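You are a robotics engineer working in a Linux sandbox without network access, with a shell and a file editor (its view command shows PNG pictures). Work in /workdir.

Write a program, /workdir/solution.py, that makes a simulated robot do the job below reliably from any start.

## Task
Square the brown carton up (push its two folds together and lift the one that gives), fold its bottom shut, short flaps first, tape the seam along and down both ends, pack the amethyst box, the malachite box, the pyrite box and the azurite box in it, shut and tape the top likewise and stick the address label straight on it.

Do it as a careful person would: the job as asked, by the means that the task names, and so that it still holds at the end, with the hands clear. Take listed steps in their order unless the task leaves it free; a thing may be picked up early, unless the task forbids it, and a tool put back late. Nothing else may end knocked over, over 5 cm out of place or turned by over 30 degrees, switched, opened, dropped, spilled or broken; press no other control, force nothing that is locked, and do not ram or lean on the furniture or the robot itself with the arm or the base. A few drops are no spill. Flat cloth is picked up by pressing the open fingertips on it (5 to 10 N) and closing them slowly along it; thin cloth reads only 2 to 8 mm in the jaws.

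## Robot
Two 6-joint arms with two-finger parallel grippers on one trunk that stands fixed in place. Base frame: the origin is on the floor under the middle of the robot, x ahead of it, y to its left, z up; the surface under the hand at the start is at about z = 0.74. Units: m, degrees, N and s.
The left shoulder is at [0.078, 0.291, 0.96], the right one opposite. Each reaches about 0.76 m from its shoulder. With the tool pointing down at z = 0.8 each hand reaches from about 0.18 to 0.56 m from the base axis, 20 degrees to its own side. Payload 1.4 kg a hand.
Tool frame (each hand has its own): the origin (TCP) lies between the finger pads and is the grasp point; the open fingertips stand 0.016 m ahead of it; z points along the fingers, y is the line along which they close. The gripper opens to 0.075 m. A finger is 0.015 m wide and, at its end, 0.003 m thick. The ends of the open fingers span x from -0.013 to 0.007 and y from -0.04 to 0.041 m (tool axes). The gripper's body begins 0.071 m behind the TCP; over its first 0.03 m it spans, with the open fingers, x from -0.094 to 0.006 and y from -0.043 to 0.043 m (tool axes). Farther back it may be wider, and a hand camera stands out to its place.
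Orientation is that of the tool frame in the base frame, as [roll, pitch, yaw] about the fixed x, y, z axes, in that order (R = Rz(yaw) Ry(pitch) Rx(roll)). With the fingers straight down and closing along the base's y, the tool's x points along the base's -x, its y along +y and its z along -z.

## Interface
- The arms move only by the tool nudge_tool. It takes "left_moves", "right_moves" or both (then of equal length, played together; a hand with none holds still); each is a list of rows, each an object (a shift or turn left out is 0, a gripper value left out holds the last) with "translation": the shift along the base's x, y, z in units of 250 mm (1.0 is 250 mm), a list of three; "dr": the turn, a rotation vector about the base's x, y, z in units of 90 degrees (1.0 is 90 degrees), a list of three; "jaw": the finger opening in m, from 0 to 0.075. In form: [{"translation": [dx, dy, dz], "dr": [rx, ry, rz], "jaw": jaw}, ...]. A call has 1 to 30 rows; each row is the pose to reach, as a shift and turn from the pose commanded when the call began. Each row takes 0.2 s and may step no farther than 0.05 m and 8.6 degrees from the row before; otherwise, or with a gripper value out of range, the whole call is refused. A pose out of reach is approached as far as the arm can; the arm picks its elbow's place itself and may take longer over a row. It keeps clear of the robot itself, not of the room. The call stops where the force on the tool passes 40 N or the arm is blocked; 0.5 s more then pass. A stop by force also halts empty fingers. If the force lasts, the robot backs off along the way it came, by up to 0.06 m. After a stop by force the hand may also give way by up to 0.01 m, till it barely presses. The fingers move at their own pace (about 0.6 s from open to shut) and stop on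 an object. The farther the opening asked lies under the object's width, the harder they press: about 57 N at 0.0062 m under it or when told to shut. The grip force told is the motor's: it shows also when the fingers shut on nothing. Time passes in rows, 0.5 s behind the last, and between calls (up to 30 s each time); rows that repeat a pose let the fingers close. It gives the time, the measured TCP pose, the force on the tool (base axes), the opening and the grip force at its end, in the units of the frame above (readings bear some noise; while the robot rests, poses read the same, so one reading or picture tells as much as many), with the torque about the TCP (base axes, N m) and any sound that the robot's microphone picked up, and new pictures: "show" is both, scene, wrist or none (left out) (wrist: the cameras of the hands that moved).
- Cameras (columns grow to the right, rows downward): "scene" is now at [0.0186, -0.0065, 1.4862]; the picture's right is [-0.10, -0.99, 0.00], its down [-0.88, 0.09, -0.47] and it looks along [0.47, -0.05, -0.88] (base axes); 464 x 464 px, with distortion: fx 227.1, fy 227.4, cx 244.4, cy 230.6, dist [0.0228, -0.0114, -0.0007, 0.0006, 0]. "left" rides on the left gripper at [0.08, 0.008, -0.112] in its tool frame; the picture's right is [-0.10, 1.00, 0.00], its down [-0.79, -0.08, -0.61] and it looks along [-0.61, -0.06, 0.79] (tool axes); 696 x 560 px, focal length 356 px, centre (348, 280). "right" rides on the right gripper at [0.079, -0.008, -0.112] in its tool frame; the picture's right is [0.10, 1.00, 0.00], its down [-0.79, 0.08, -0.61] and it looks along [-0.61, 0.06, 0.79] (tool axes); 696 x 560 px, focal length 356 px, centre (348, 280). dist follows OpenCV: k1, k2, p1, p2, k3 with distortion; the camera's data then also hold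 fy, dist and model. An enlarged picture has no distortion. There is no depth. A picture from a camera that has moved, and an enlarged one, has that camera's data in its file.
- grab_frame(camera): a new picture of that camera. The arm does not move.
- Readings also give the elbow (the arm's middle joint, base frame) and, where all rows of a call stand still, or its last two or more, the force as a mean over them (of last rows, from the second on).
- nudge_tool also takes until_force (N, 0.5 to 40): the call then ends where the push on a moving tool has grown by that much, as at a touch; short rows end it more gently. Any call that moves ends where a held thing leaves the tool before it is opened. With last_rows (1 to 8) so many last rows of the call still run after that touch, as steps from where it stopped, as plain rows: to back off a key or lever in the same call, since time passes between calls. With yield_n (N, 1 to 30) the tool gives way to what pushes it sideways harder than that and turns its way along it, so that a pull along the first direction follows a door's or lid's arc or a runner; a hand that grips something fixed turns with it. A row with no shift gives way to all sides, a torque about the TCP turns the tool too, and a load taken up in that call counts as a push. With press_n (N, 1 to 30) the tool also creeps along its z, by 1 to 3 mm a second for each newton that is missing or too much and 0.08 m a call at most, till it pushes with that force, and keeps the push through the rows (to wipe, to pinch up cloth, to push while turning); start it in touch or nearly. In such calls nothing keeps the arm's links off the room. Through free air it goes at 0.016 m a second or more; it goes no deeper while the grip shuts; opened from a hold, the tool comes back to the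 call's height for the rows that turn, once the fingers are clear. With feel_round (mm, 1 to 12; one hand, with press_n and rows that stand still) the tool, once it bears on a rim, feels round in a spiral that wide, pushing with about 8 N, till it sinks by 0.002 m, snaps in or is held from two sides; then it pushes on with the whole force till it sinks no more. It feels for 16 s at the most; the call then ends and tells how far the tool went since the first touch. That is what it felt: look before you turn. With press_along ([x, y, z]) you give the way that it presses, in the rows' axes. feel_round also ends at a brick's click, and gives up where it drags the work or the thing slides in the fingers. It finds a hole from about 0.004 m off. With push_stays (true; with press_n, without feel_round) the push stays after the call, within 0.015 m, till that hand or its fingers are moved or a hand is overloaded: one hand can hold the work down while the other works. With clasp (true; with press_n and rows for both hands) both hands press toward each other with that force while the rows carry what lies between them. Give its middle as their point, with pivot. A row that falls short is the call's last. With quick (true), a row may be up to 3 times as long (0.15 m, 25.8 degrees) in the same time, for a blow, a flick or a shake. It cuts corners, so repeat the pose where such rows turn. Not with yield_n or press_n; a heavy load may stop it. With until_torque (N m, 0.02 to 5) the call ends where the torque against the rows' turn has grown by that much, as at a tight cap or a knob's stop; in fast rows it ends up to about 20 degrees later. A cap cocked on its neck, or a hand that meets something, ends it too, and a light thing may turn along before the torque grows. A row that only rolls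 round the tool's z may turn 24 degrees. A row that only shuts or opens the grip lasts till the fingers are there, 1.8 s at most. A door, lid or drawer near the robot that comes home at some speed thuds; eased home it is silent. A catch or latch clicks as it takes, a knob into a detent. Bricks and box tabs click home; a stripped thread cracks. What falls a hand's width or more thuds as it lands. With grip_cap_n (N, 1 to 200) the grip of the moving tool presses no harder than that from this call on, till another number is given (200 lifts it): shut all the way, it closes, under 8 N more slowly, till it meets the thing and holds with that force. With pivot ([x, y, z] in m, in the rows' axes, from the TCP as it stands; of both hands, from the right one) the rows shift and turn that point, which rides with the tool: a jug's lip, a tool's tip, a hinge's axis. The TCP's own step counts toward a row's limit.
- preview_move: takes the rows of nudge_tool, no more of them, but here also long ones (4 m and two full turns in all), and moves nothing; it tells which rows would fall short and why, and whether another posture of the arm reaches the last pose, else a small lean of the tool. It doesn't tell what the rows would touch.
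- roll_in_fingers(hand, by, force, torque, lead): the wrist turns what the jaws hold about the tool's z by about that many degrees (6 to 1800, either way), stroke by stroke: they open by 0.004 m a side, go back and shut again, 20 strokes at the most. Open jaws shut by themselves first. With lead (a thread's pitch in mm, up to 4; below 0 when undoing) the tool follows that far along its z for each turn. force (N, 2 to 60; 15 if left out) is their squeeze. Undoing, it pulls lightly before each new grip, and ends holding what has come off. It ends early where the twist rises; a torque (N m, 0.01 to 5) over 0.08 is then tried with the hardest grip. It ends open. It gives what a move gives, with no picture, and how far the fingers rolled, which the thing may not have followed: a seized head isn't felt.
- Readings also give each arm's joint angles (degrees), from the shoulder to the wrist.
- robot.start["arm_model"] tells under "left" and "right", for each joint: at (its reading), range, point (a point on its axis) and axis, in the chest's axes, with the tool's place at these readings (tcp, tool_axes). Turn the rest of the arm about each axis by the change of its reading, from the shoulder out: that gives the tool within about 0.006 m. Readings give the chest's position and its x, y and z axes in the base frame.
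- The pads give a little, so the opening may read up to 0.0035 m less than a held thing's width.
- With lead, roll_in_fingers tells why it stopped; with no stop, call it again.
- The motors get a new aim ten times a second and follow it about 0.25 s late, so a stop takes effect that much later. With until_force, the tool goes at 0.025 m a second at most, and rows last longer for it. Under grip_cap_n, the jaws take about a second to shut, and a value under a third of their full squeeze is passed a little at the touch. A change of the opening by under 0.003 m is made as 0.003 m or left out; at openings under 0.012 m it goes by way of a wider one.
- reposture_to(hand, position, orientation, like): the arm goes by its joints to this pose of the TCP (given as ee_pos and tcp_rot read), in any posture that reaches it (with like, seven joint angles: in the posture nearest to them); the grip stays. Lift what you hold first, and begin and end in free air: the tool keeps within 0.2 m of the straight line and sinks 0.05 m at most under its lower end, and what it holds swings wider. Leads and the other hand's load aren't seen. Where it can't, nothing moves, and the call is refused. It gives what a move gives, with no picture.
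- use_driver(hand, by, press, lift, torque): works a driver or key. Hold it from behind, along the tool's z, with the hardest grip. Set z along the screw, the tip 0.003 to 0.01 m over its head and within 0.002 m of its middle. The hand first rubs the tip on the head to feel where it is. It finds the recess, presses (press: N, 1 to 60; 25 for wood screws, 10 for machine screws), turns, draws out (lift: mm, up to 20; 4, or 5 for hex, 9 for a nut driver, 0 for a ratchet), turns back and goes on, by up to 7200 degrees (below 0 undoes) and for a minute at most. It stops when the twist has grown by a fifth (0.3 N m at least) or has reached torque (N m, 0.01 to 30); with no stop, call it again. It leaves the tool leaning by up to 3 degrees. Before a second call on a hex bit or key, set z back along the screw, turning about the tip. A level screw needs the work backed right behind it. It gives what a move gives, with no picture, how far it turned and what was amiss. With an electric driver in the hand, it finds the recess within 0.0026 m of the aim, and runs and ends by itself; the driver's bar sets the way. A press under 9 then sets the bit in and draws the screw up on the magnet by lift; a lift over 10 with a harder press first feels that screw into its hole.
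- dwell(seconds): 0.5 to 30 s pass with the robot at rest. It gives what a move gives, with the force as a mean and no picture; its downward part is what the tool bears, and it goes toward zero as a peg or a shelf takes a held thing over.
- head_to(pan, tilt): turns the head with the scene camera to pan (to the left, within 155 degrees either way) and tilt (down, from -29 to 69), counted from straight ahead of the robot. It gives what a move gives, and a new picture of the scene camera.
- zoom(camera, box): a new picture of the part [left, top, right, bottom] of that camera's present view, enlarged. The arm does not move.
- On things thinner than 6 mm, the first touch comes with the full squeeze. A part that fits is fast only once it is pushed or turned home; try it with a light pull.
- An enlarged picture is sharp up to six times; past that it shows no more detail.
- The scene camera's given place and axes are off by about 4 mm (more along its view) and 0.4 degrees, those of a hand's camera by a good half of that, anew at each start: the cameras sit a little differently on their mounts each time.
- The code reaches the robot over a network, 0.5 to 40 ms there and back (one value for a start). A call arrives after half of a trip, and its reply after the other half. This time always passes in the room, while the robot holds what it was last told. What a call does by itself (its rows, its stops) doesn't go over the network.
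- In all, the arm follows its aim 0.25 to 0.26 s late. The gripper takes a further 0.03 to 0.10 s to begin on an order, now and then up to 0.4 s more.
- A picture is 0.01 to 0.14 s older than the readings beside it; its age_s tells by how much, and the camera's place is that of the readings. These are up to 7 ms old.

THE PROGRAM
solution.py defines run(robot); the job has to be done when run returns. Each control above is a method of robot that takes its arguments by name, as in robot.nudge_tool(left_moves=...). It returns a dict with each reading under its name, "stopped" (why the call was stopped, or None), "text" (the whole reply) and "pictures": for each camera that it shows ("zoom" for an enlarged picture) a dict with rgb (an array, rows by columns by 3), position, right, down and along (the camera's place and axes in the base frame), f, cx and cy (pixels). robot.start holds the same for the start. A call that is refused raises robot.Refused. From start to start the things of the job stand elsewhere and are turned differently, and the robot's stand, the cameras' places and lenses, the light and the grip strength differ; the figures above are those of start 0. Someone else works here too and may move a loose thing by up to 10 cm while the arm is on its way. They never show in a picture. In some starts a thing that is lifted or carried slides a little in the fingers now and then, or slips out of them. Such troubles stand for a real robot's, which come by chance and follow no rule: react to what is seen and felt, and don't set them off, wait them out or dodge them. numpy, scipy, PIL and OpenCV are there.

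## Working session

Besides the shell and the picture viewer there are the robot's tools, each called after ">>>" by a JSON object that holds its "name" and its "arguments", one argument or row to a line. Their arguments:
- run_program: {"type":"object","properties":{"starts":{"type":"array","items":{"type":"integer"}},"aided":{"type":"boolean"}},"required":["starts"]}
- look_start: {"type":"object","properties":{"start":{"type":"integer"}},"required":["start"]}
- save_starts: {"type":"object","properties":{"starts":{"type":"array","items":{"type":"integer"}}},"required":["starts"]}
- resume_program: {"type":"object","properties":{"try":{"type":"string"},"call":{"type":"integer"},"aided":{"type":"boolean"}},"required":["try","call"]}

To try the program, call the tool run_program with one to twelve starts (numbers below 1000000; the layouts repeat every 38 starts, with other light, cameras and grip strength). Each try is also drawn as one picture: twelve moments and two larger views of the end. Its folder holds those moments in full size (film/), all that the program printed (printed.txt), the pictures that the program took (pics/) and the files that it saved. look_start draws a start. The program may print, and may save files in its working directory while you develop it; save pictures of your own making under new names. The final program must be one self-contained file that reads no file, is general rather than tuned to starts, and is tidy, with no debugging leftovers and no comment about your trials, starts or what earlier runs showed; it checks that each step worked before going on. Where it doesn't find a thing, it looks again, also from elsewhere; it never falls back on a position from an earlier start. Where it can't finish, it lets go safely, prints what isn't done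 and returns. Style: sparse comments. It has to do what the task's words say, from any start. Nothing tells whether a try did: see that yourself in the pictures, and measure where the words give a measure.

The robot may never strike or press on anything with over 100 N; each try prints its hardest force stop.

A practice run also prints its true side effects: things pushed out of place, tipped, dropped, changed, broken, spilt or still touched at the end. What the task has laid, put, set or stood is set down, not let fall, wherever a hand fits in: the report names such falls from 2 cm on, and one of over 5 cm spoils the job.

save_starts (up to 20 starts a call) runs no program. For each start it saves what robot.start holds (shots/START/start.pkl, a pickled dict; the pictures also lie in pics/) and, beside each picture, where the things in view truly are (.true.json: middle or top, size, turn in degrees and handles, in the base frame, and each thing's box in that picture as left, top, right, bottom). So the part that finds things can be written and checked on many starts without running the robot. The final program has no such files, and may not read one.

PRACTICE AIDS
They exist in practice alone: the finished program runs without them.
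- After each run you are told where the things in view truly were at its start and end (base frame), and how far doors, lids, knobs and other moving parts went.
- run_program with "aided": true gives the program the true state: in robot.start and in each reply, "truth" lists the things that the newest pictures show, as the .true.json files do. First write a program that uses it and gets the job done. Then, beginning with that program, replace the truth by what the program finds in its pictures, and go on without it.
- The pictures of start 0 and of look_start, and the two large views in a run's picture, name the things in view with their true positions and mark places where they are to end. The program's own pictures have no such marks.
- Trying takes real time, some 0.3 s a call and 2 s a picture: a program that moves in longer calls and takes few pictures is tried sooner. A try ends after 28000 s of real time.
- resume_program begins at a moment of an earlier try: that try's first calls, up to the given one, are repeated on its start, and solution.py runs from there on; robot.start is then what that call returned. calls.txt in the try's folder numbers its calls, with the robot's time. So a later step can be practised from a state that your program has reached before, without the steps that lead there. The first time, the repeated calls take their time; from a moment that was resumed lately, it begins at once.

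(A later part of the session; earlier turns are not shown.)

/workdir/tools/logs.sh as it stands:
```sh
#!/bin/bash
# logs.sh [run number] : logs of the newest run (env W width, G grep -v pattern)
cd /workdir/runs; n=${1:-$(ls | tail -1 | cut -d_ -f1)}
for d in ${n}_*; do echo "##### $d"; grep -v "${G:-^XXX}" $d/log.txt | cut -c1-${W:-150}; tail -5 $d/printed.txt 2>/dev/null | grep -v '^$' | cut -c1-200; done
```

>>> {"name": "run_program", "arguments": {
  "starts": [1,7,12,25],
  "aided": true
}}

```text
start 1: the program ran to its end; ended at 260 s after 131 calls; force stops 0; side effects: none; picture: runs/087_start1/film.png
truly, at the start (base frame, m): brown carton middle [0.452, -0.073, 0.742], turned -83.0 degrees; amethyst box middle [0.296, 0.078, 0.757], turned -148.0 degrees; brown carton inside top [0.41, -0.078, 0.813], turned -83.0 degrees; malachite box middle [0.474, 0.156, 0.757], turned 132.0 degrees; pyrite box middle [0.358, 0.169, 0.757], turned 94.0 degrees; azurite box middle [0.402, 0.293, 0.757], turned 99.0 degrees; address label middle [0.574, 0.171, 0.815], turned -89.0 degrees; brown carton left bottom flap middle [0.368, -0.048, 0.748], turned to 0.0 degrees (shut 90.0, open 0.0); brown carton front bottom flap middle [0.369, -0.083, 0.742], turned to 0.0 degrees (shut 90.0, open 0.0); brown carton left wall middle [0.448, -0.038, 0.748], turned to 2.0 degrees (shut 90.0, open 0.0); brown carton back bottom flap middle [0.385, -0.222, 0.751], turned to 0.0 degrees (shut 90.0, open 0.0); brown carton left top flap middle [0.527, -0.029, 0.748], turned to 0.0 degrees (shut 90.0, open 0.0); brown carton back wall middle [0.468, -0.212, 0.751], turned to 178.0 degrees (shut 90.0, open 0.0); brown carton front top flap middle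 [0.535, -0.063, 0.742], turned to 0.0 degrees (shut 90.0, open 0.0); label feeder middle [0.6, 0.172, 0.777], turned -89.0 degrees; brown carton back top flap middle [0.552, -0.202, 0.751], turned to 0.0 degrees (shut 90.0, open 0.0)
truly, at the end (base frame, m): brown carton middle [0.502, -0.081, 0.885], turned -86.0 degrees; amethyst box middle [0.292, 0.265, 0.757], turned -178.0 degrees; malachite box middle [0.448, 0.189, 0.757], turned 4.0 degrees; pyrite box middle [0.358, 0.169, 0.757], turned 94.0 degrees; azurite box middle [0.402, 0.293, 0.757], turned 99.0 degrees; address label middle [0.574, 0.171, 0.815], turned -89.0 degrees; brown carton right top flap middle [0.43, -0.191, 0.814], turned to 0.0 degrees (shut 90.0, open 0.0); brown carton front top flap middle [0.418, -0.087, 0.886], turned to -0.9 degrees (shut 90.0, open 0.0); brown carton right wall middle [0.51, -0.185, 0.813], turned to 91.9 degrees (shut 90.0, open 0.0); brown carton front bottom flap middle [0.586, -0.074, 0.885], turned to 1.2 degrees (shut 90.0, open 0.0); brown carton back top flap middle [0.418, -0.082, 0.742], turned to 1.1 degrees (shut 90.0, open 0.0); brown carton left top flap middle [0.414, 0.022, 0.814], turned to 0.0 degrees (shut 90.0, open 0.0); brown carton left wall middle [0.494, 0.028, 0.814], turned to 91.9 degrees (shut 90.0, open 0.0); brown carton right bottom flap middle [0.59, -0.179, 0.814], turned to 0.4 degrees (shut 90.0, open 0.0); brown carton back wall middle [0.502, -0.076, 0.742], turned to 88.1 degrees (shut 90.0, open 0.0); brown carton left bottom flap middle [0.573, 0.034, 0.814], turned to -0.2 degrees (shut 90.0, open 0.0)
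truly, parts that move: brown carton left bottom flap turns from 90 (shut) to 0 (open) degrees: 0 at the start, -0.2 to 0 on the way, -0.2 at the end; brown carton front bottom flap turns from 90 (shut) to 0 (open) degrees: 0 at the start, 0 to 1.2 on the way, 1.2 at the end; brown carton left wall turns from 90 (shut) to 0 (open) degrees: 2 at the start, 2 to 135 on the way, 91.9 at the end; brown carton back bottom flap turns from 90 (shut) to 0 (open) degrees: 0 at the start, -12.3 to 3 on the way, 0.8 at the end; brown carton left top flap turns from 90 (shut) to 0 (open) degrees: 0 at the start, 0 to 0 on the way, 0 at the end; brown carton back wall turns from 90 (shut) to 0 (open) degrees: 178 at the start, 45 to 178 on the way, 88.1 at the end; brown carton front top flap turns from 90 (shut) to 0 (open) degrees: 0 at the start, -7.6 to 7.9 on the way, -0.9 at the end; brown carton back top flap turns from 90 (shut) to 0 (open) degrees: 0 at the start, -0.1 to 1.4 on the way, 1.1 at the end

start 7: the program ran to its end; ended at 226 s after 118 calls; force stops 0; side effects: none; picture: runs/087_start7/film.png
truly, at the start (base frame, m): amethyst box middle [0.317, 0.057, 0.757], turned 73.0 degrees; brown carton inside top [0.517, -0.192, 0.813], turned 103.0 degrees; malachite box middle [0.416, 0.266, 0.757], turned 102.0 degrees; pyrite box middle [0.625, -0.034, 0.757], turned -27.0 degrees; azurite box middle [0.45, 0.116, 0.757], turned 156.0 degrees; address label middle [0.581, 0.079, 0.815], turned -86.0 degrees; brown carton back top flap middle [0.362, -0.085, 0.751], turned to 0.0 degrees (shut 90.0, open 0.0); brown carton back wall middle [0.444, -0.066, 0.751], turned to 178.0 degrees (shut 90.0, open 0.0); brown carton front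 top flap middle [0.394, -0.221, 0.742], turned to 0.0 degrees (shut 90.0, open 0.0); brown carton right wall middle [0.435, -0.031, 0.744], turned to 2.0 degrees (shut 90.0, open 0.0); brown carton left top flap middle [0.406, -0.254, 0.748], turned to 0.0 degrees (shut 90.0, open 0.0); brown carton left wall middle [0.484, -0.236, 0.748], turned to 2.0 degrees (shut 90.0, open 0.0); brown carton back bottom flap middle [0.525, -0.046, 0.751], turned to 0.0 degrees (shut 90.0, open 0.0); brown carton right bottom flap middle [0.513, -0.013, 0.744], turned to -0.0 degrees (shut 90.0, open 0.0); brown carton front bottom flap middle [0.558, -0.182, 0.742], turned to 0.0 degrees (shut 90.0, open 0.0); brown carton left bottom flap middle [0.562, -0.217, 0.748], turned to 0.0 degrees (shut 90.0, open 0.0)
truly, at the end (base frame, m): brown carton middle [0.363, -0.136, 0.742], turned 89.0 degrees; amethyst box middle [0.319, 0.249, 0.757], turned -179.0 degrees; malachite box middle [0.416, 0.266, 0.757], turned 102.0 degrees; pyrite box middle [0.315, 0.344, 0.757], turned 1.0 degrees; azurite box middle [0.436, 0.155, 0.757], turned 139.0 degrees; address label middle [0.581, 0.079, 0.815], turned -86.0 degrees; brown carton back top flap middle [0.279, -0.139, 0.885], turned to 0.0 degrees (shut 90.0, open 0.0); brown carton left top flap middle [0.281, -0.244, 0.814], turned to 0.0 degrees (shut 90.0, open 0.0); brown carton back wall middle [0.363, -0.141, 0.885], turned to 88.1 degrees (shut 90.0, open 0.0); brown carton right top flap middle [0.285, -0.03, 0.814], turned to 0.0 degrees (shut 90.0, open 0.0); brown carton front top flap middle [0.279, -0.134, 0.742], turned to 0.2 degrees (shut 90.0, open 0.0); brown carton left wall middle [0.361, -0.245, 0.814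], turned to 91.9 degrees (shut 90.0, open 0.0); brown carton right wall middle [0.365, -0.031, 0.814], turned to 91.9 degrees (shut 90.0, open 0.0); brown carton back bottom flap middle [0.447, -0.142, 0.885], turned to 0.0 degrees (shut 90.0, open 0.0); brown carton left bottom flap middle [0.441, -0.247, 0.814], turned to 0.0 degrees (shut 90.0, open 0.0); brown carton right bottom flap middle [0.445, -0.033, 0.814], turned to 0.0 degrees (shut 90.0, open 0.0)
truly, parts that move: brown carton back top flap turns from 90 (shut) to 0 (open) degrees: 0 at the start, 0 to 0 on the way, 0 at the end; brown carton back wall turns from 90 (shut) to 0 (open) degrees: 178 at the start, 45 to 178 on the way, 88.1 at the end; brown carton front top flap turns from 90 (shut) to 0 (open) degrees: 0 at the start, 0 to 0.2 on the way, 0.2 at the end; brown carton right wall turns from 90 (shut) to 0 (open) degrees: 2 at the start, 2 to 135 on the way, 91.9 at the end; brown carton left top flap turns from 90 (shut) to 0 (open) degrees: 0 at the start, 0 to 0 on the way, 0 at the end; brown carton left wall turns from 90 (shut) to 0 (open) degrees: 2 at the start, 2 to 135 on the way, 91.9 at the end; brown carton back bottom flap turns from 90 (shut) to 0 (open) degrees: 0 at the start, 0 to 0 on the way, 0 at the end; brown carton right bottom flap turns from 90 (shut) to 0 (open) degrees: -0 at the start, -0 to -0 on the way, 0 at the end

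start 12: the program ran to its end; ended at 178 s after 98 calls; force stops 0; side effects: none; picture: runs/087_start12/film.png
truly, at the start (base frame, m): brown carton middle [0.352, -0.107, 0.742], turned -70.0 degrees; amethyst box middle [0.287, 0.057, 0.757], turned -172.0 degrees; brown carton inside top [0.312, -0.121, 0.813], turned -70.0 degrees; malachite box middle [0.588, 0.248, 0.757], turned 169.0 degrees; pyrite box middle [0.434, 0.142, 0.757], turned -87.0 degrees; azurite box middle [0.32, 0.168, 0.757], turned 151.0 degrees; address label middle [0.554, 0.106, 0.815], turned -81.0 degrees; brown carton left bottom flap middle [0.265, -0.101, 0.748], turned to 0.0 degrees (shut 90.0, open 0.0); brown carton left wall middle [0.34, -0.074, 0.748], turned to 2.0 degrees (shut 90.0, open 0.0); brown carton front bottom flap middle [0.273, -0.135, 0.742], turned to 0.0 degrees (shut 90.0, open 0.0); brown carton left top flap middle [0.415, -0.047, 0.748], turned to 0.0 degrees (shut 90.0, open 0.0); brown carton front top flap middle [0.431, -0.078, 0.742], turned to 0.0 degrees (shut 90.0, open 0.0); brown carton back bottom flap middle [0.32, -0.267, 0.751], turned to 0.0 degrees (shut 90.0, open 0.0); brown carton back wall middle [0.399, -0.239, 0.751], turned to 178.0 degrees (shut 90.0, open 0.0); label feeder middle [0.58, 0.11, 0.777], turned -81.0 degrees; brown carton back top flap middle [0.478, -0.21, 0.751], turned to 0.0 degrees (shut 90.0, open 0.0)
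truly, at the end (base frame, m): brown carton middle [0.343, -0.126, 0.742], turned -85.0 degrees; amethyst box middle [0.368, 0.274, 0.757], turned -178.0 degrees; malachite box middle [0.481, 0.248, 0.757], turned -178.0 degrees; pyrite box middle [0.434, 0.142, 0.757], turned -87.0 degrees; azurite box middle [0.32, 0.168, 0.757], turned 151.0 degrees; address label middle [0.554, 0.106, 0.815], turned -81.0 degrees; brown carton back bottom flap middle [0.259, -0.128, 0.885], turned to 0.0 degrees (shut 90.0, open 0.0); brown carton left bottom flap middle [0.255, -0.023, 0.814], turned to 0.0 degrees (shut 90.0, open 0.0); brown carton back wall middle [0.343, -0.121, 0.885], turned to 88.1 degrees (shut 90.0, open 0.0); brown carton right bottom flap middle [0.272, -0.236, 0.814], turned to -0.0 degrees (shut 90.0, open 0.0); brown carton front bottom flap middle [0.26, -0.132, 0.742], turned to 0.0 degrees (shut 90.0, open 0.0); brown carton left wall middle [0.335, -0.017, 0.814], turned to 91.9 degrees (shut 90.0, open 0.0); brown carton right wall middle [0.352, -0.23, 0.814], turned to 91.9 degrees (shut 90.0, open 0.0); brown carton back top flap middle [0.427, -0.114, 0.885], turned to 0.0 degrees (shut 90.0, open 0.0); brown carton left top flap middle [0.414, -0.011, 0.814], turned to 0.0 degrees (shut 90.0, open 0.0); brown carton right top flap middle [0.431, -0.224, 0.814], turned to 0.1 degrees (shut 90.0, open 0.0)
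truly, parts that move: brown carton left bottom flap turns from 90 (shut) to 0 (open) degrees: 0 at the start, 0 to 0 on the way, 0 at the end; brown carton left wall turns from 90 (shut) to 0 (open) degrees: 2 at the start, 2 to 135 on the way, 91.9 at the end; brown carton front bottom flap turns from 90 (shut) to 0 (open) degrees: 0 at the start, 0 to 0 on the way, 0 at the end; brown carton left top flap turns from 90 (shut) to 0 (open) degrees: 0 at the start, 0 to 0 on the way, 0 at the end; brown carton front top flap turns from 90 (shut) to 0 (open) degrees: 0 at the start, 0 to 0.9 on the way, 0.8 at the end; brown carton back bottom flap turns from 90 (shut) to 0 (open) degrees: 0 at the start, 0 to 0 on the way, 0 at the end; brown carton back wall turns from 90 (shut) to 0 (open) degrees: 178 at the start, 45 to 178 on the way, 88.1 at the end; brown carton back top flap turns from 90 (shut) to 0 (open) degrees: 0 at the start, 0 to 0 on the way, 0 at the end

start 25: the program ran to its end; ended at 130 s after 65 calls; force stops 0; side effects: none; picture: runs/087_start25/film.png
truly, at the start (base frame, m): brown carton middle [0.38, -0.085, 0.742], turned -90.0 degrees; amethyst box middle [0.243, 0.207, 0.757], turned -125.0 degrees; brown carton inside top [0.337, -0.085, 0.813], turned -90.0 degrees; malachite box middle [0.48, 0.277, 0.757], turned 17.0 degrees; pyrite box middle [0.351, 0.201, 0.757], turned 128.0 degrees; azurite box middle [0.358, 0.311, 0.757], turned 54.0 degrees; address label middle [0.51, 0.17, 0.815], turned -90.0 degrees; brown carton left bottom flap middle [0.3, -0.05, 0.748], turned to 0.0 degrees (shut 90.0, open 0.0); brown carton front bottom flap middle [0.296, -0.085, 0.742], turned to 0.0 degrees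 (shut 90.0, open 0.0); brown carton left wall middle [0.38, -0.05, 0.748], turned to 2.0 degrees (shut 90.0, open 0.0); brown carton left top flap middle [0.459, -0.05, 0.748], turned to 0.0 degrees (shut 90.0, open 0.0); brown carton back bottom flap middle [0.296, -0.225, 0.751], turned to 0.0 degrees (shut 90.0, open 0.0); brown carton front top flap middle [0.463, -0.085, 0.742], turned to 0.0 degrees (shut 90.0, open 0.0); brown carton back wall middle [0.38, -0.225, 0.751], turned to 178.0 degrees (shut 90.0, open 0.0); label feeder middle [0.536, 0.17, 0.777], turned -90.0 degrees; brown carton back top flap middle [0.463, -0.225, 0.751], turned to 0.0 degrees (shut 90.0, open 0.0)
truly, at the end (base frame, m): amethyst box middle [0.243, 0.207, 0.757], turned -125.0 degrees; malachite box middle [0.302, 0.122, 0.757], turned -179.0 degrees; pyrite box middle [0.351, 0.201, 0.757], turned 128.0 degrees; azurite box middle [0.358, 0.311, 0.757], turned 54.0 degrees; address label middle [0.51, 0.17, 0.815], turned -90.0 degrees; brown carton back bottom flap middle [0.263, -0.092, 0.885], turned to 0.0 degrees (shut 90.0, open 0.0); brown carton left bottom flap middle [0.285, 0.01, 0.814], turned to 0.0 degrees (shut 90.0, open 0.0); brown carton right bottom flap middle [0.249, -0.2, 0.814], turned to 0.0 degrees (shut 90.0, open 0.0); brown carton back wall middle [0.346, -0.106, 0.885], turned to 88.1 degrees (shut 90.0, open 0.0); brown carton front bottom flap middle [0.262, -0.097, 0.742], turned to 0.0 degrees (shut 90.0, open 0.0); brown carton left wall middle [0.363, -0.003, 0.814], turned to 91.9 degrees (shut 90.0, open 0.0); brown carton right wall middle [0.328, -0.214, 0.814], turned to 91.9 degrees (shut 90.0, open 0.0); brown carton back top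 flap middle [0.429, -0.12, 0.885], turned to 0.0 degrees (shut 90.0, open 0.0); brown carton left top flap middle [0.442, -0.016, 0.814], turned to 0.0 degrees (shut 90.0, open 0.0); brown carton right top flap middle [0.406, -0.227, 0.814], turned to -0.0 degrees (shut 90.0, open 0.0); red tape gun middle [0.414, -0.456, 0.769], turned 10.0 degrees
truly, parts that move: brown carton left bottom flap turns from 90 (shut) to 0 (open) degrees: 0 at the start, 0 to 0 on the way, 0 at the end; brown carton front bottom flap turns from 90 (shut) to 0 (open) degrees: 0 at the start, 0 to 0 on the way, 0 at the end; brown carton left wall turns from 90 (shut) to 0 (open) degrees: 2 at the start, 2 to 135 on the way, 91.9 at the end; brown carton left top flap turns from 90 (shut) to 0 (open) degrees: 0 at the start, 0 to 0 on the way, 0 at the end; brown carton back bottom flap turns from 90 (shut) to 0 (open) degrees: 0 at the start, 0 to 0 on the way, 0 at the end; brown carton front top flap turns from 90 (shut) to 0 (open) degrees: 0 at the start, 0 to 1.2 on the way, 1.2 at the end; brown carton back wall turns from 90 (shut) to 0 (open) degrees: 178 at the start, 45 to 178 on the way, 88.1 at the end; brown carton back top flap turns from 90 (shut) to 0 (open) degrees: 0 at the start, 0 to 0 on the way, 0 at the end
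```

```bash
cd /workdir && W=135 G='see hover\|offsets\|^==' tools/logs.sh | cut -c1-150; n=$(ls runs | tail -1 | cut -d_ -f1); for d in runs/${n}_*; do echo "-- $d"; grep "raise_up\|lay_down\|let_go" $d/moves.txt | grep -v "^[0-9]* travel\|settle" | sed -E 's/^([0-9]+) ([a-z_]{4})[^ ]* .*(w[0-9]+) .*(C\[.*|y-?[0-9]+) (t[0-9]+).*/\1\2 \3 \5/' | cut -c1-22 | tr '\n' ';'; echo; done
```

```text
##### 087_start1
  cam [5 2] flat [456 -143] 7 False spot [370 -80] edge 0.25 gun [517 -538] 3
  154 see square_up<DO ly[400 -104] y3 s0 sc0.56 err  y-88 t0 W? B?/-0/?/0 T?/?/?/?
  187 see recognise<raise_up<stand_u bo[386 -68] y-3 s-3 sc0.53 err[4 -0] C[386 -66 859] y-94 t90 W88 B0/-0/1/1 T0/?/?/-0
  200 see straighten<stand_up<DO bo[373 -80] y-1 s3 sc0.50 err[3 1] C[374 -79 859] y-91 t90 W93 B0/-0/1/1 T0/0/?/?
   tip -39 57 C[374 -78 859] y-92 t90 W93 B0/-0/1/? T0/0/1/?
  220 see recognise<lay_down<DO ly[390 -79] y0 s3 sc0.58 err[2 2] C[392 -80 814] y-90 t180 W92 B0/-0/1/? T0/0/1/?
  253 see recognise<raise_up<DO bo[400 -84] y-3 s8 sc0.33 err[-97 -4] C[502 -78 814] y-86 t180 W92 B?/0/1/? T0/0/-1/1
  253 see recognise<raise_up<DO bo[443 -82] y13 s-8 sc0.38 err[-55 -2] C[502 -78 814] y-86 t180 W92 B?/0/1/? T0/0/-1/1
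  253 see recognise<raise_up<DO ly[499 -78] y4 s0 sc0.60 err[2 2] C[502 -78 814] y-86 t180 W92 B?/0/1/? T0/0/-1/1
  TROUBLE the carton does not stand
FAILED Trouble('the carton does not stand')
C[502 -78 814] y-86 t180 W92 B?/0/1/? T0/0/-1/1
##### 087_start12
  cam [0 -2] flat [373 -172] 21 False spot [370 -110] edge 0.2 gun [517 -420] 35
  167 see square_up<DO ly[340 -124] y5 s-3 sc0.63 err[-2 -3] C[343 -124 814] y-85 t0 W? B?/-0/0/0 T?/0/?/?
  TROUBLE a move ended early: left hand out of reach, approached as far as the arm can
FAILED Trouble('a move ended early: left hand out of reach, approached as far as the arm can')
C[343 -124 814] y-85 t0 W92 B0/-0/0/0 T0/?/?/0
##### 087_start25
  cam [-15 1] flat [395 -156] 0 False spot [370 -70] edge 0.22 gun [429 -457] 11
   !! reach slide_flat<come_to_folds<push_open<square_up<DO right -1 [ -0.  21. 141.  16.  71.   3.]
   !! reach slide_flat<come_to_folds<push_open<square_up<DO right -5 [ -0.  18. 144.  12.  69.   3.]
  122 see square_up<DO ly[360 -112] y-10 s-3 sc0.57 err[-0 -2] C[346 -108 814] y-100 t0 W? B?/0/0/0 T?/-0/?/0
  TROUBLE a move ended early: left hand out of reach, approached as far as the arm can
FAILED Trouble('a move ended early: left hand out of reach, approached as far as the arm can')
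C[346 -108 814] y-100 t0 W92 B0/0/0/0 T0/?/?/0
##### 087_start7
  cam [1 5] flat [460 -143] 14 True spot [350 -140] edge 0.28 gun [479 -500] 35
  TROUBLE a move ended early: right hand out of reach, approached as far as the arm can
  217 see square_up<DO ly[361 -149] y-1 s-3 sc0.52 err[-1 -5] C[363 -138 814] y89 t0 W92 B0/?/?/? T0/?/0/0
  TROUBLE a move ended early: left hand out of reach, approached as far as the arm can
FAILED Trouble('a move ended early: left hand out of reach, approached as far as the arm can')
C[363 -138 814] y89 t0 W92 B0/?/?/0 T0/0/0/0
-- runs/087_start1
164rais w50 t0;166rais w50 t0;171grip w15 t0;175rais w3 t17;177grip w3 t17;182rais w3 t64;184rais w3 t70;186rais w30 t90;187rais w30 t90;199let_ w0 t90;200let_ w0 t90;204take w0 t90;206take w0 t90;210lay_ w0 t148;211lay_ w0 t153;212lay_ w0 t153;214lay_ w0 t164;216lay_ w0 t170;217lay_ w0 t180;219let_ w0 t180;220let_ w0 t180;229rais w50 t180;231rais w50 t180;237grip w6 t179;241rais w5 t170;242grip w4 t169;248rais w6 t136;250rais w6 t132;252rais w31 t154;253rais w30 t180;
-- runs/087_start12
178rais w50 t0;
-- runs/087_start25
130rais w50 t0;
-- runs/087_start7
```

```bash
cd /workdir && wc -l src/*.py && cat src/a_kin.py src/a_shape.py src/b_bot.py
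```

```text
  152 src/a_kin.py
   41 src/a_shape.py
  162 src/b_bot.py
  147 src/c_things.py
  302 src/d_eye.py
  178 src/e_job.py
  334 src/f_open.py
  105 src/g_flaps.py
  209 src/h_boxes.py
  183 src/i_tape.py
   71 src/j_label.py
   10 src/z_run.py
  104 src/zz_dev.py
 1998 total
"""Erects a carton, tapes its bottom, packs four boxes, tapes its top and labels it."""
import itertools
import re
from dataclasses import dataclass, replace

import cv2
import numpy as np
from scipy.spatial.transform import Rotation

TABLE = 0.74
UP = np.array([0.0, 0.0, 1.0])
EX = np.array([1.0, 0.0, 0.0])
EY = np.array([0.0, 1.0, 0.0])


# ---------------------------------------------------------------- geometry

def vec(*a):
    return np.array(a, float)


def unit(v):
    v = np.asarray(v, float)
    return v / np.linalg.norm(v)


def cos(deg):
    return np.cos(np.radians(deg))


def sin(deg):
    return np.sin(np.radians(deg))


def rot(axis, deg):
    x, y, z = axis
    K = np.array([[0, -z, y], [z, 0, -x], [-y, x, 0]])
    return np.eye(3) + sin(deg) * K + (1 - cos(deg)) * K @ K


def rotvec(R):
    return Rotation.from_matrix(R).as_rotvec()


def from_rotvec(v):
    return Rotation.from_rotvec(v).as_matrix()


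def angle_of(R):
    return np.degrees(np.linalg.norm(rotvec(R)))


def wrap(deg, period=360.0):
    return (deg + period / 2) % period - period / 2


def heading(deg):
    return vec(cos(deg), sin(deg), 0)


def level(p, z=0.0):
    return vec(p[0], p[1], z)


def apart(p, q):
    return np.hypot(p[0] - q[0], p[1] - q[1])


def yaw_of(v):
    return np.degrees(np.arctan2(v[1], v[0]))


def frame(z, y):
    """Tool axes with the fingers along z, closing as nearly as can be along y."""
    z = unit(z)
    y = unit(y - z * (z @ y))
    return np.column_stack([np.cross(y, z), y, z])


def down(yaw=0.0, lean=0.0, side=0.0):
    """Fingers down, turned by yaw; lean swings the tips ahead, side swings them to the left."""
    return rot(UP, yaw) @ rot(EX, side) @ rot(EY, -lean) @ np.diag([-1.0, 1.0, -1.0])


# -------------------------------------------------------------- kinematics

UPPER, FORE, FORE_BEND, WRIST, TOOL_Z, TOOL_X = 0.264, 0.2522, 13.76, 0.0741, 0.1662, 0.044
LIMITS = np.array([[-148, 173], [-88, 118], [2, 175], [-88, 88], [2, 178], [-118, 118]], float)
SIDE = {'left': 1.0, 'right': -1.0}


def links(hand, q):
    """Shoulder, elbow, wrist, wrist centre, TCP and tool axes at six joint angles."""
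    s = SIDE[hand]
    A = rot(UP, -s * q[0])
    shoulder = vec(0.06, 0.3 * s, 0.96) + A @ vec(0.02, 0, 0)
    elbow = shoulder + A @ rot(EY, q[1]) @ UP * UPPER
    wrist = elbow + A @ rot(EY, q[1] + q[2] - FORE_BEND) @ UP * FORE
    B = A @ rot(EY, q[1] + q[2] + q[3])
    centre = wrist + B @ UP * WRIST
    R = B @ rot(EX, -s * (q[4] - 90)) @ rot(UP, -s * q[5])
    return shoulder, elbow, wrist, centre, centre + R @ vec(TOOL_X, 0, TOOL_Z), R


def joints(hand, p, R):
    """Joint angles for a tool pose and how many degrees they keep from their ends (below 0: out of reach)."""
    s = SIDE[hand]
    w = p - R @ vec(TOOL_X, 0, TOOL_Z) - vec(0.06, 0.3 * s, 0.96)
    az = np.arctan2(w[1], w[0])
    c, n = np.cos(az), np.sin(az)
    M = np.array([[c, n, 0], [-n, c, 0], [0, 0, 1]]) @ R
    pitch = np.arctan2(M[0, 2], M[2, 2])
    if pitch < -np.pi / 2:
        pitch += 2 * np.pi
    swing = np.arcsin(np.clip(M[1, 2], -1, 1))
    roll = np.arctan2(M[1, 0], M[1, 1])
    r = np.hypot(w[0], w[1]) - 0.02 - WRIST * np.sin(pitch)
    h = w[2] - WRIST * np.cos(pitch)
    d = np.hypot(r, h)
    bend = np.arccos(np.clip((d * d - UPPER ** 2 - FORE ** 2) / (2 * UPPER * FORE), -1, 1))
    q1 = np.degrees(np.arctan2(r, h) - np.arctan2(FORE * np.sin(bend), UPPER + FORE * np.cos(bend)))
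    q2 = np.degrees(bend) + FORE_BEND
    q = vec(-s * np.degrees(az), q1, q2, np.degrees(pitch) - q1 - q2, 90 + s * np.degrees(swing), -s * np.degrees(roll))
    return q, min((q - LIMITS[:, 0]).min(), (LIMITS[:, 1] - q).min(), (UPPER + FORE - 0.004 - d) * 1000)


def room(hand, pose):
    """How far a pose keeps from the joints' ends (degrees) and the hand's camera from the trunk (mm)."""
    camera = pose[0] + pose[1] @ vec(0.08, 0, -0.112)
    trunk = min(max(camera[0] - 0.193, camera[2] - 0.866), max(apart(camera, (0.06, 0.3 * SIDE[hand])) - 0.095, camera[2] - 1.06))
    return min(joints(hand, pose[0], pose[1])[1], trunk * 1000)


def jacobian(hand, q):
    """Shift and turn of the tool for each radian of each joint."""
    p, R = links(hand, q)[4:]
    cols = []
    for k in range(6):
        p1, R1 = links(hand, q + 0.01 * np.eye(6)[k])[4:]
        cols.append(np.r_[p1 - p, rotvec(R1 @ R.T)] / np.radians(0.01))
    return np.array(cols).T


STIFFNESS = vec(80, 80, 80, 10, 10, 10)


def loaded(hand, p, R, force, torque=None):
    """The aim at which the soft joints hold the pose while the tool gives this force (at the fingertips if no torque)."""
    q = joints(hand, p, R)[0]
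    if torque is None:
        torque = np.cross(R @ vec(0, 0, 0.012), force)
    return links(hand, q + np.degrees(jacobian(hand, q).T @ np.r_[force, torque] / STIFFNESS))[4:]


# --------------------------------------------------------------- clearance

def hand_balls(opening):
    """Balls (x, y, z, radius) in tool axes that fill the gripper and its camera."""
    balls = [(0.08, 0, -0.112, 0.022), (0.045, 0, -0.122, 0.01), (0.01, 0, -0.135, 0.01),
             (-0.044, 0, -0.105, 0.032), (-0.044, 0, -0.14, 0.032), (-0.044, 0, -0.17, 0.034),
             (-0.08, 0, -0.092, 0.016)]
    for s in (-1, 1):
        y = opening / 2
        balls += [(-0.003, s * (y + 0.002), 0.01, 0.006), (-0.006, s * (y + 0.004), -0.006, 0.009),
                  (-0.006, s * (y + 0.009), -0.028, 0.011), (-0.024, s * (y + 0.009), -0.032, 0.011),
                  (-0.008, s * (y + 0.022), -0.053, 0.014), (-0.034, s * (y + 0.02), -0.056, 0.015),
                  (-0.06, s * (y + 0.02), -0.064, 0.014),
                  (-0.008, s * 0.034, -0.08, 0.013), (-0.044, s * 0.034, -0.08, 0.013), (-0.08, s * 0.034, -0.08, 0.013)]
    return np.array(balls)


def arm_balls(hand, p, R, opening, load=()):
    """Middles and radii of balls that fill the hand with its load, the wrist and the forearm."""
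    _, elbow, wrist, centre = links(hand, joints(hand, p, R)[0])[:4]
    across = unit(np.cross(UP, centre - vec(0.06, 0.3 * SIDE[hand], 0)))
    front = np.cross(unit(centre - wrist), across)
    balls = np.vstack([hand_balls(opening), *load])
    more = [centre + front * 0.055, wrist + front * 0.04] + [wrist + (elbow - wrist) * t for t in np.linspace(0, 1, 7)]
    return np.vstack([p + balls[:, :3] @ R.T, more]), np.r_[balls[:, 3], [0.043] * len(more)]


def block(centre, size, yaw):
    return np.asarray(centre, float), np.asarray(size, float) / 2, rot(UP, yaw)


def gap(middles, radii, blocks):
    """Least distance of the balls from the blocks; below 0 where they overlap."""
    least = np.inf
    for centre, half, R in blocks:
        d = np.abs((middles - centre) @ R) - half
        d = np.linalg.norm(np.maximum(d, 0), axis=1) + np.minimum(d.max(axis=1), 0)
        least = min(least, (d - radii).min())
    return least


# ------------------------------------------------------------------ motion

HANDS = ('left', 'right')
TIP = vec(-0.003, 0, 0.014)
PARK = vec(-60, -15, 125, 62, 90, -30)
TABLE_TOP = block((0.6, 0, TABLE - 0.05), (1.0, 2.0, 0.1), 0)


class Trouble(Exception):
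    pass


def blend(a, b, t):
    return a[0] + (b[0] - a[0]) * t, from_rotvec(rotvec(b[1] @ a[1].T) * t) @ a[1]


def raised(pose, height):
    return (pose[0] + UP * height, *pose[1:])


def joint_path(hand, a, b, count):
    qa, qb = joints(hand, a[0], a[1])[0], joints(hand, b[0], b[1])[0]
    return [links(hand, qa + (qb - qa) * (i + 1) / count)[4:] for i in range(count)]


class Bot:
    """Absolute moves on top of nudge_tool.

    A pose is (position, axes, opening or None) as the arm reads it; a goal is a pose for each hand that moves.
    Places are given as the head's camera sees them; offset leads from those to each arm's readings.
    """

    def __init__(self, robot):
        self.robot = robot
        self.now = dict(robot.start)
        self.aim = {h: self.read(h) for h in HANDS}
        self.offset = {h: np.zeros(3) for h in HANDS}
        self.load = {h: () for h in HANDS}

    def note(self, reply):
        self.now.update(reply)
        return reply

    def read(self, hand):
        R = Rotation.from_euler('xyz', self.now[hand + '_tcp_rot'], degrees=True).as_matrix()
        return vec(*self.now[hand + '_ee_pos']), R

    def width(self, hand):
        return self.now[hand + '_width']

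    def point(self, hand, at=TIP):
        p, R = self.read(hand)
        return p + R @ at - self.offset[hand]

    def pose(self, hand, P, R, jaw=None, at=TIP, force=None, torque=None):
        """The aim that puts the tool's point `at` on P, pushing with this force."""
        p = P + self.offset[hand] - R @ at
        return (p, R, jaw) if force is None else (*loaded(hand, p, R, force, torque), jaw)

    def shifted(self, hand, by, jaw=None):
        return self.aim[hand][0] + by, self.aim[hand][1], jaw

    def balls(self, hand, pose):
        opening = pose[2] if len(pose) > 2 and pose[2] is not None else self.width(hand)
        return arm_balls(hand, pose[0] - self.offset[hand], pose[1], opening, self.load[hand])

    def play(self, paths, **options):
        """Runs equally long lists of poses, one row for each."""
        moves = {}
        for h, path in paths.items():
            p0, R0 = self.aim[h]
            moves[h + '_moves'] = [
                {'translation': ((p - p0) / 0.25).tolist(), 'dr': (rotvec(R @ R0.T) / (np.pi / 2)).tolist(),
                 **({} if jaw is None else {'jaw': float(jaw)})} for p, R, jaw in path[:30]]
        try:
            reply = self.note(self.robot.nudge_tool(**moves, **options))
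        except self.robot.Refused as refusal:
            raise Trouble(f'a move was refused: {refusal}')
        why, done = reply['stopped'] or next((k for k in reply if 'out of reach' in k), None), 30
        for h, path in paths.items():
            self.aim[h] = self.read(h) if why else path[:30][-1][:2]
        if why:
            # Card that springs from the fingers ends a call as a dropped load does.
            if 'left the tool' not in why or any(self.load[h] and h + ' hand' in why for h in paths):
                raise Trouble(f'a move ended early: {why}')
            done = int(re.search(r'row (\d+)', why)[1])
            self.go({h: path[:done][-1] for h, path in paths.items()}, **options)
        if done < len(next(iter(paths.values()))):
            self.play({h: path[done:] for h, path in paths.items()}, **options)

    def go(self, *goals, step=0.025, turn=6.0, hold=0, **options):
        """Straight lines through the goals."""
        paths = {h: [] for goal in goals for h in goal}
        last = {h: (*self.aim[h], None) for h in paths}
        for goal in goals:
            goal = {**last, **goal}
            n = max(max(np.linalg.norm(g[0] - last[h][0]) / step, angle_of(g[1] @ last[h][1].T) / turn) for h, g in goal.items())
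            n = max(1, int(np.ceil(n - 1e-6)))
            for h, g in goal.items():
                paths[h] += [(*blend(last[h], g, (i + 1) / n), g[2]) for i in range(n)]
            last = goal
        self.play({h: path + path[-1:] * hold for h, path in paths.items()}, **options)

    def grip(self, hand, opening, rows=4, **options):
        self.play({hand: [(*self.aim[hand], opening)] * rows}, **options)
        return self.width(hand)

    def wait(self, seconds):
        self.note(self.robot.dwell(seconds=seconds))

    def settle(self, *hands):
        """In free air: takes up what the hands rest off their aims."""
        goal = {h: (*self.aim[h], None) for h in hands if np.linalg.norm(self.read(h)[0] - self.aim[h][0]) > 0.0025
                or angle_of(self.read(h)[1] @ self.aim[h][1].T) > 1.5}
        for h in goal:
            self.aim[h] = self.read(h)
        if goal:
            self.go(goal)

    def route(self, hand, goal, blocks):
        """Waypoints to a pose that keep the arm clear of the blocks."""
        start = (*self.aim[hand], None)
        wide = max(self.width(hand), goal[2] or 0)

        def clear(pose):
            return gap(*self.balls(hand, (pose[0], pose[1], wide)), blocks)

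        def lifted(pose, height):
            shoulder = vec(0.06, 0.3 * SIDE[hand], pose[0][2])
            for inward in (0, 0.03, 0.06, 0.1):
                higher = (pose[0] + UP * height + unit(shoulder - pose[0]) * inward, pose[1], None)
                if room(hand, higher) > 3:
                    return [higher]
            return []

        need, best = min(0.025, clear(start), clear(goal)) - 0.003, None
        for a, b in ((0, 0), (0.05, 0), (0, 0.05), (0.05, 0.05), (0.1, 0.05), (0.05, 0.1), (0.1, 0.1), (0.16, 0.16), (0.22, 0.22)):
            way = (lifted(start, a) if a else []) + (lifted(goal, b) if b else []) + [goal]
            least = min(clear(p) for u, v in zip([start] + way, way) for p in joint_path(hand, u, v, 10))
            if least >= need:
                return way
            if best is None or least > best[0]:
                best = least, way
        return best[1]

    def travel(self, goal, blocks, pace=0.04):
        """Goes to a goal by the joints, which never leaves the arms' reach."""
        paths = {}
        for h, pose in goal.items():
            last, paths[h] = self.aim[h], []
            for way in self.route(h, pose, blocks + [TABLE_TOP]):
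                for count in range(1, 100):
                    leg = joint_path(h, last, way, count)
                    if all(np.linalg.norm(u[0] - v[0]) < pace and angle_of(u[1] @ v[1].T) < pace * 205
                           for u, v in zip([last] + leg, leg)):
                        break
                paths[h] += [(*p, way[2]) for p in leg]
                last = way
        count = max(map(len, paths.values()))
        self.play({h: path + path[-1:] * (count - len(path)) for h, path in paths.items()})
```

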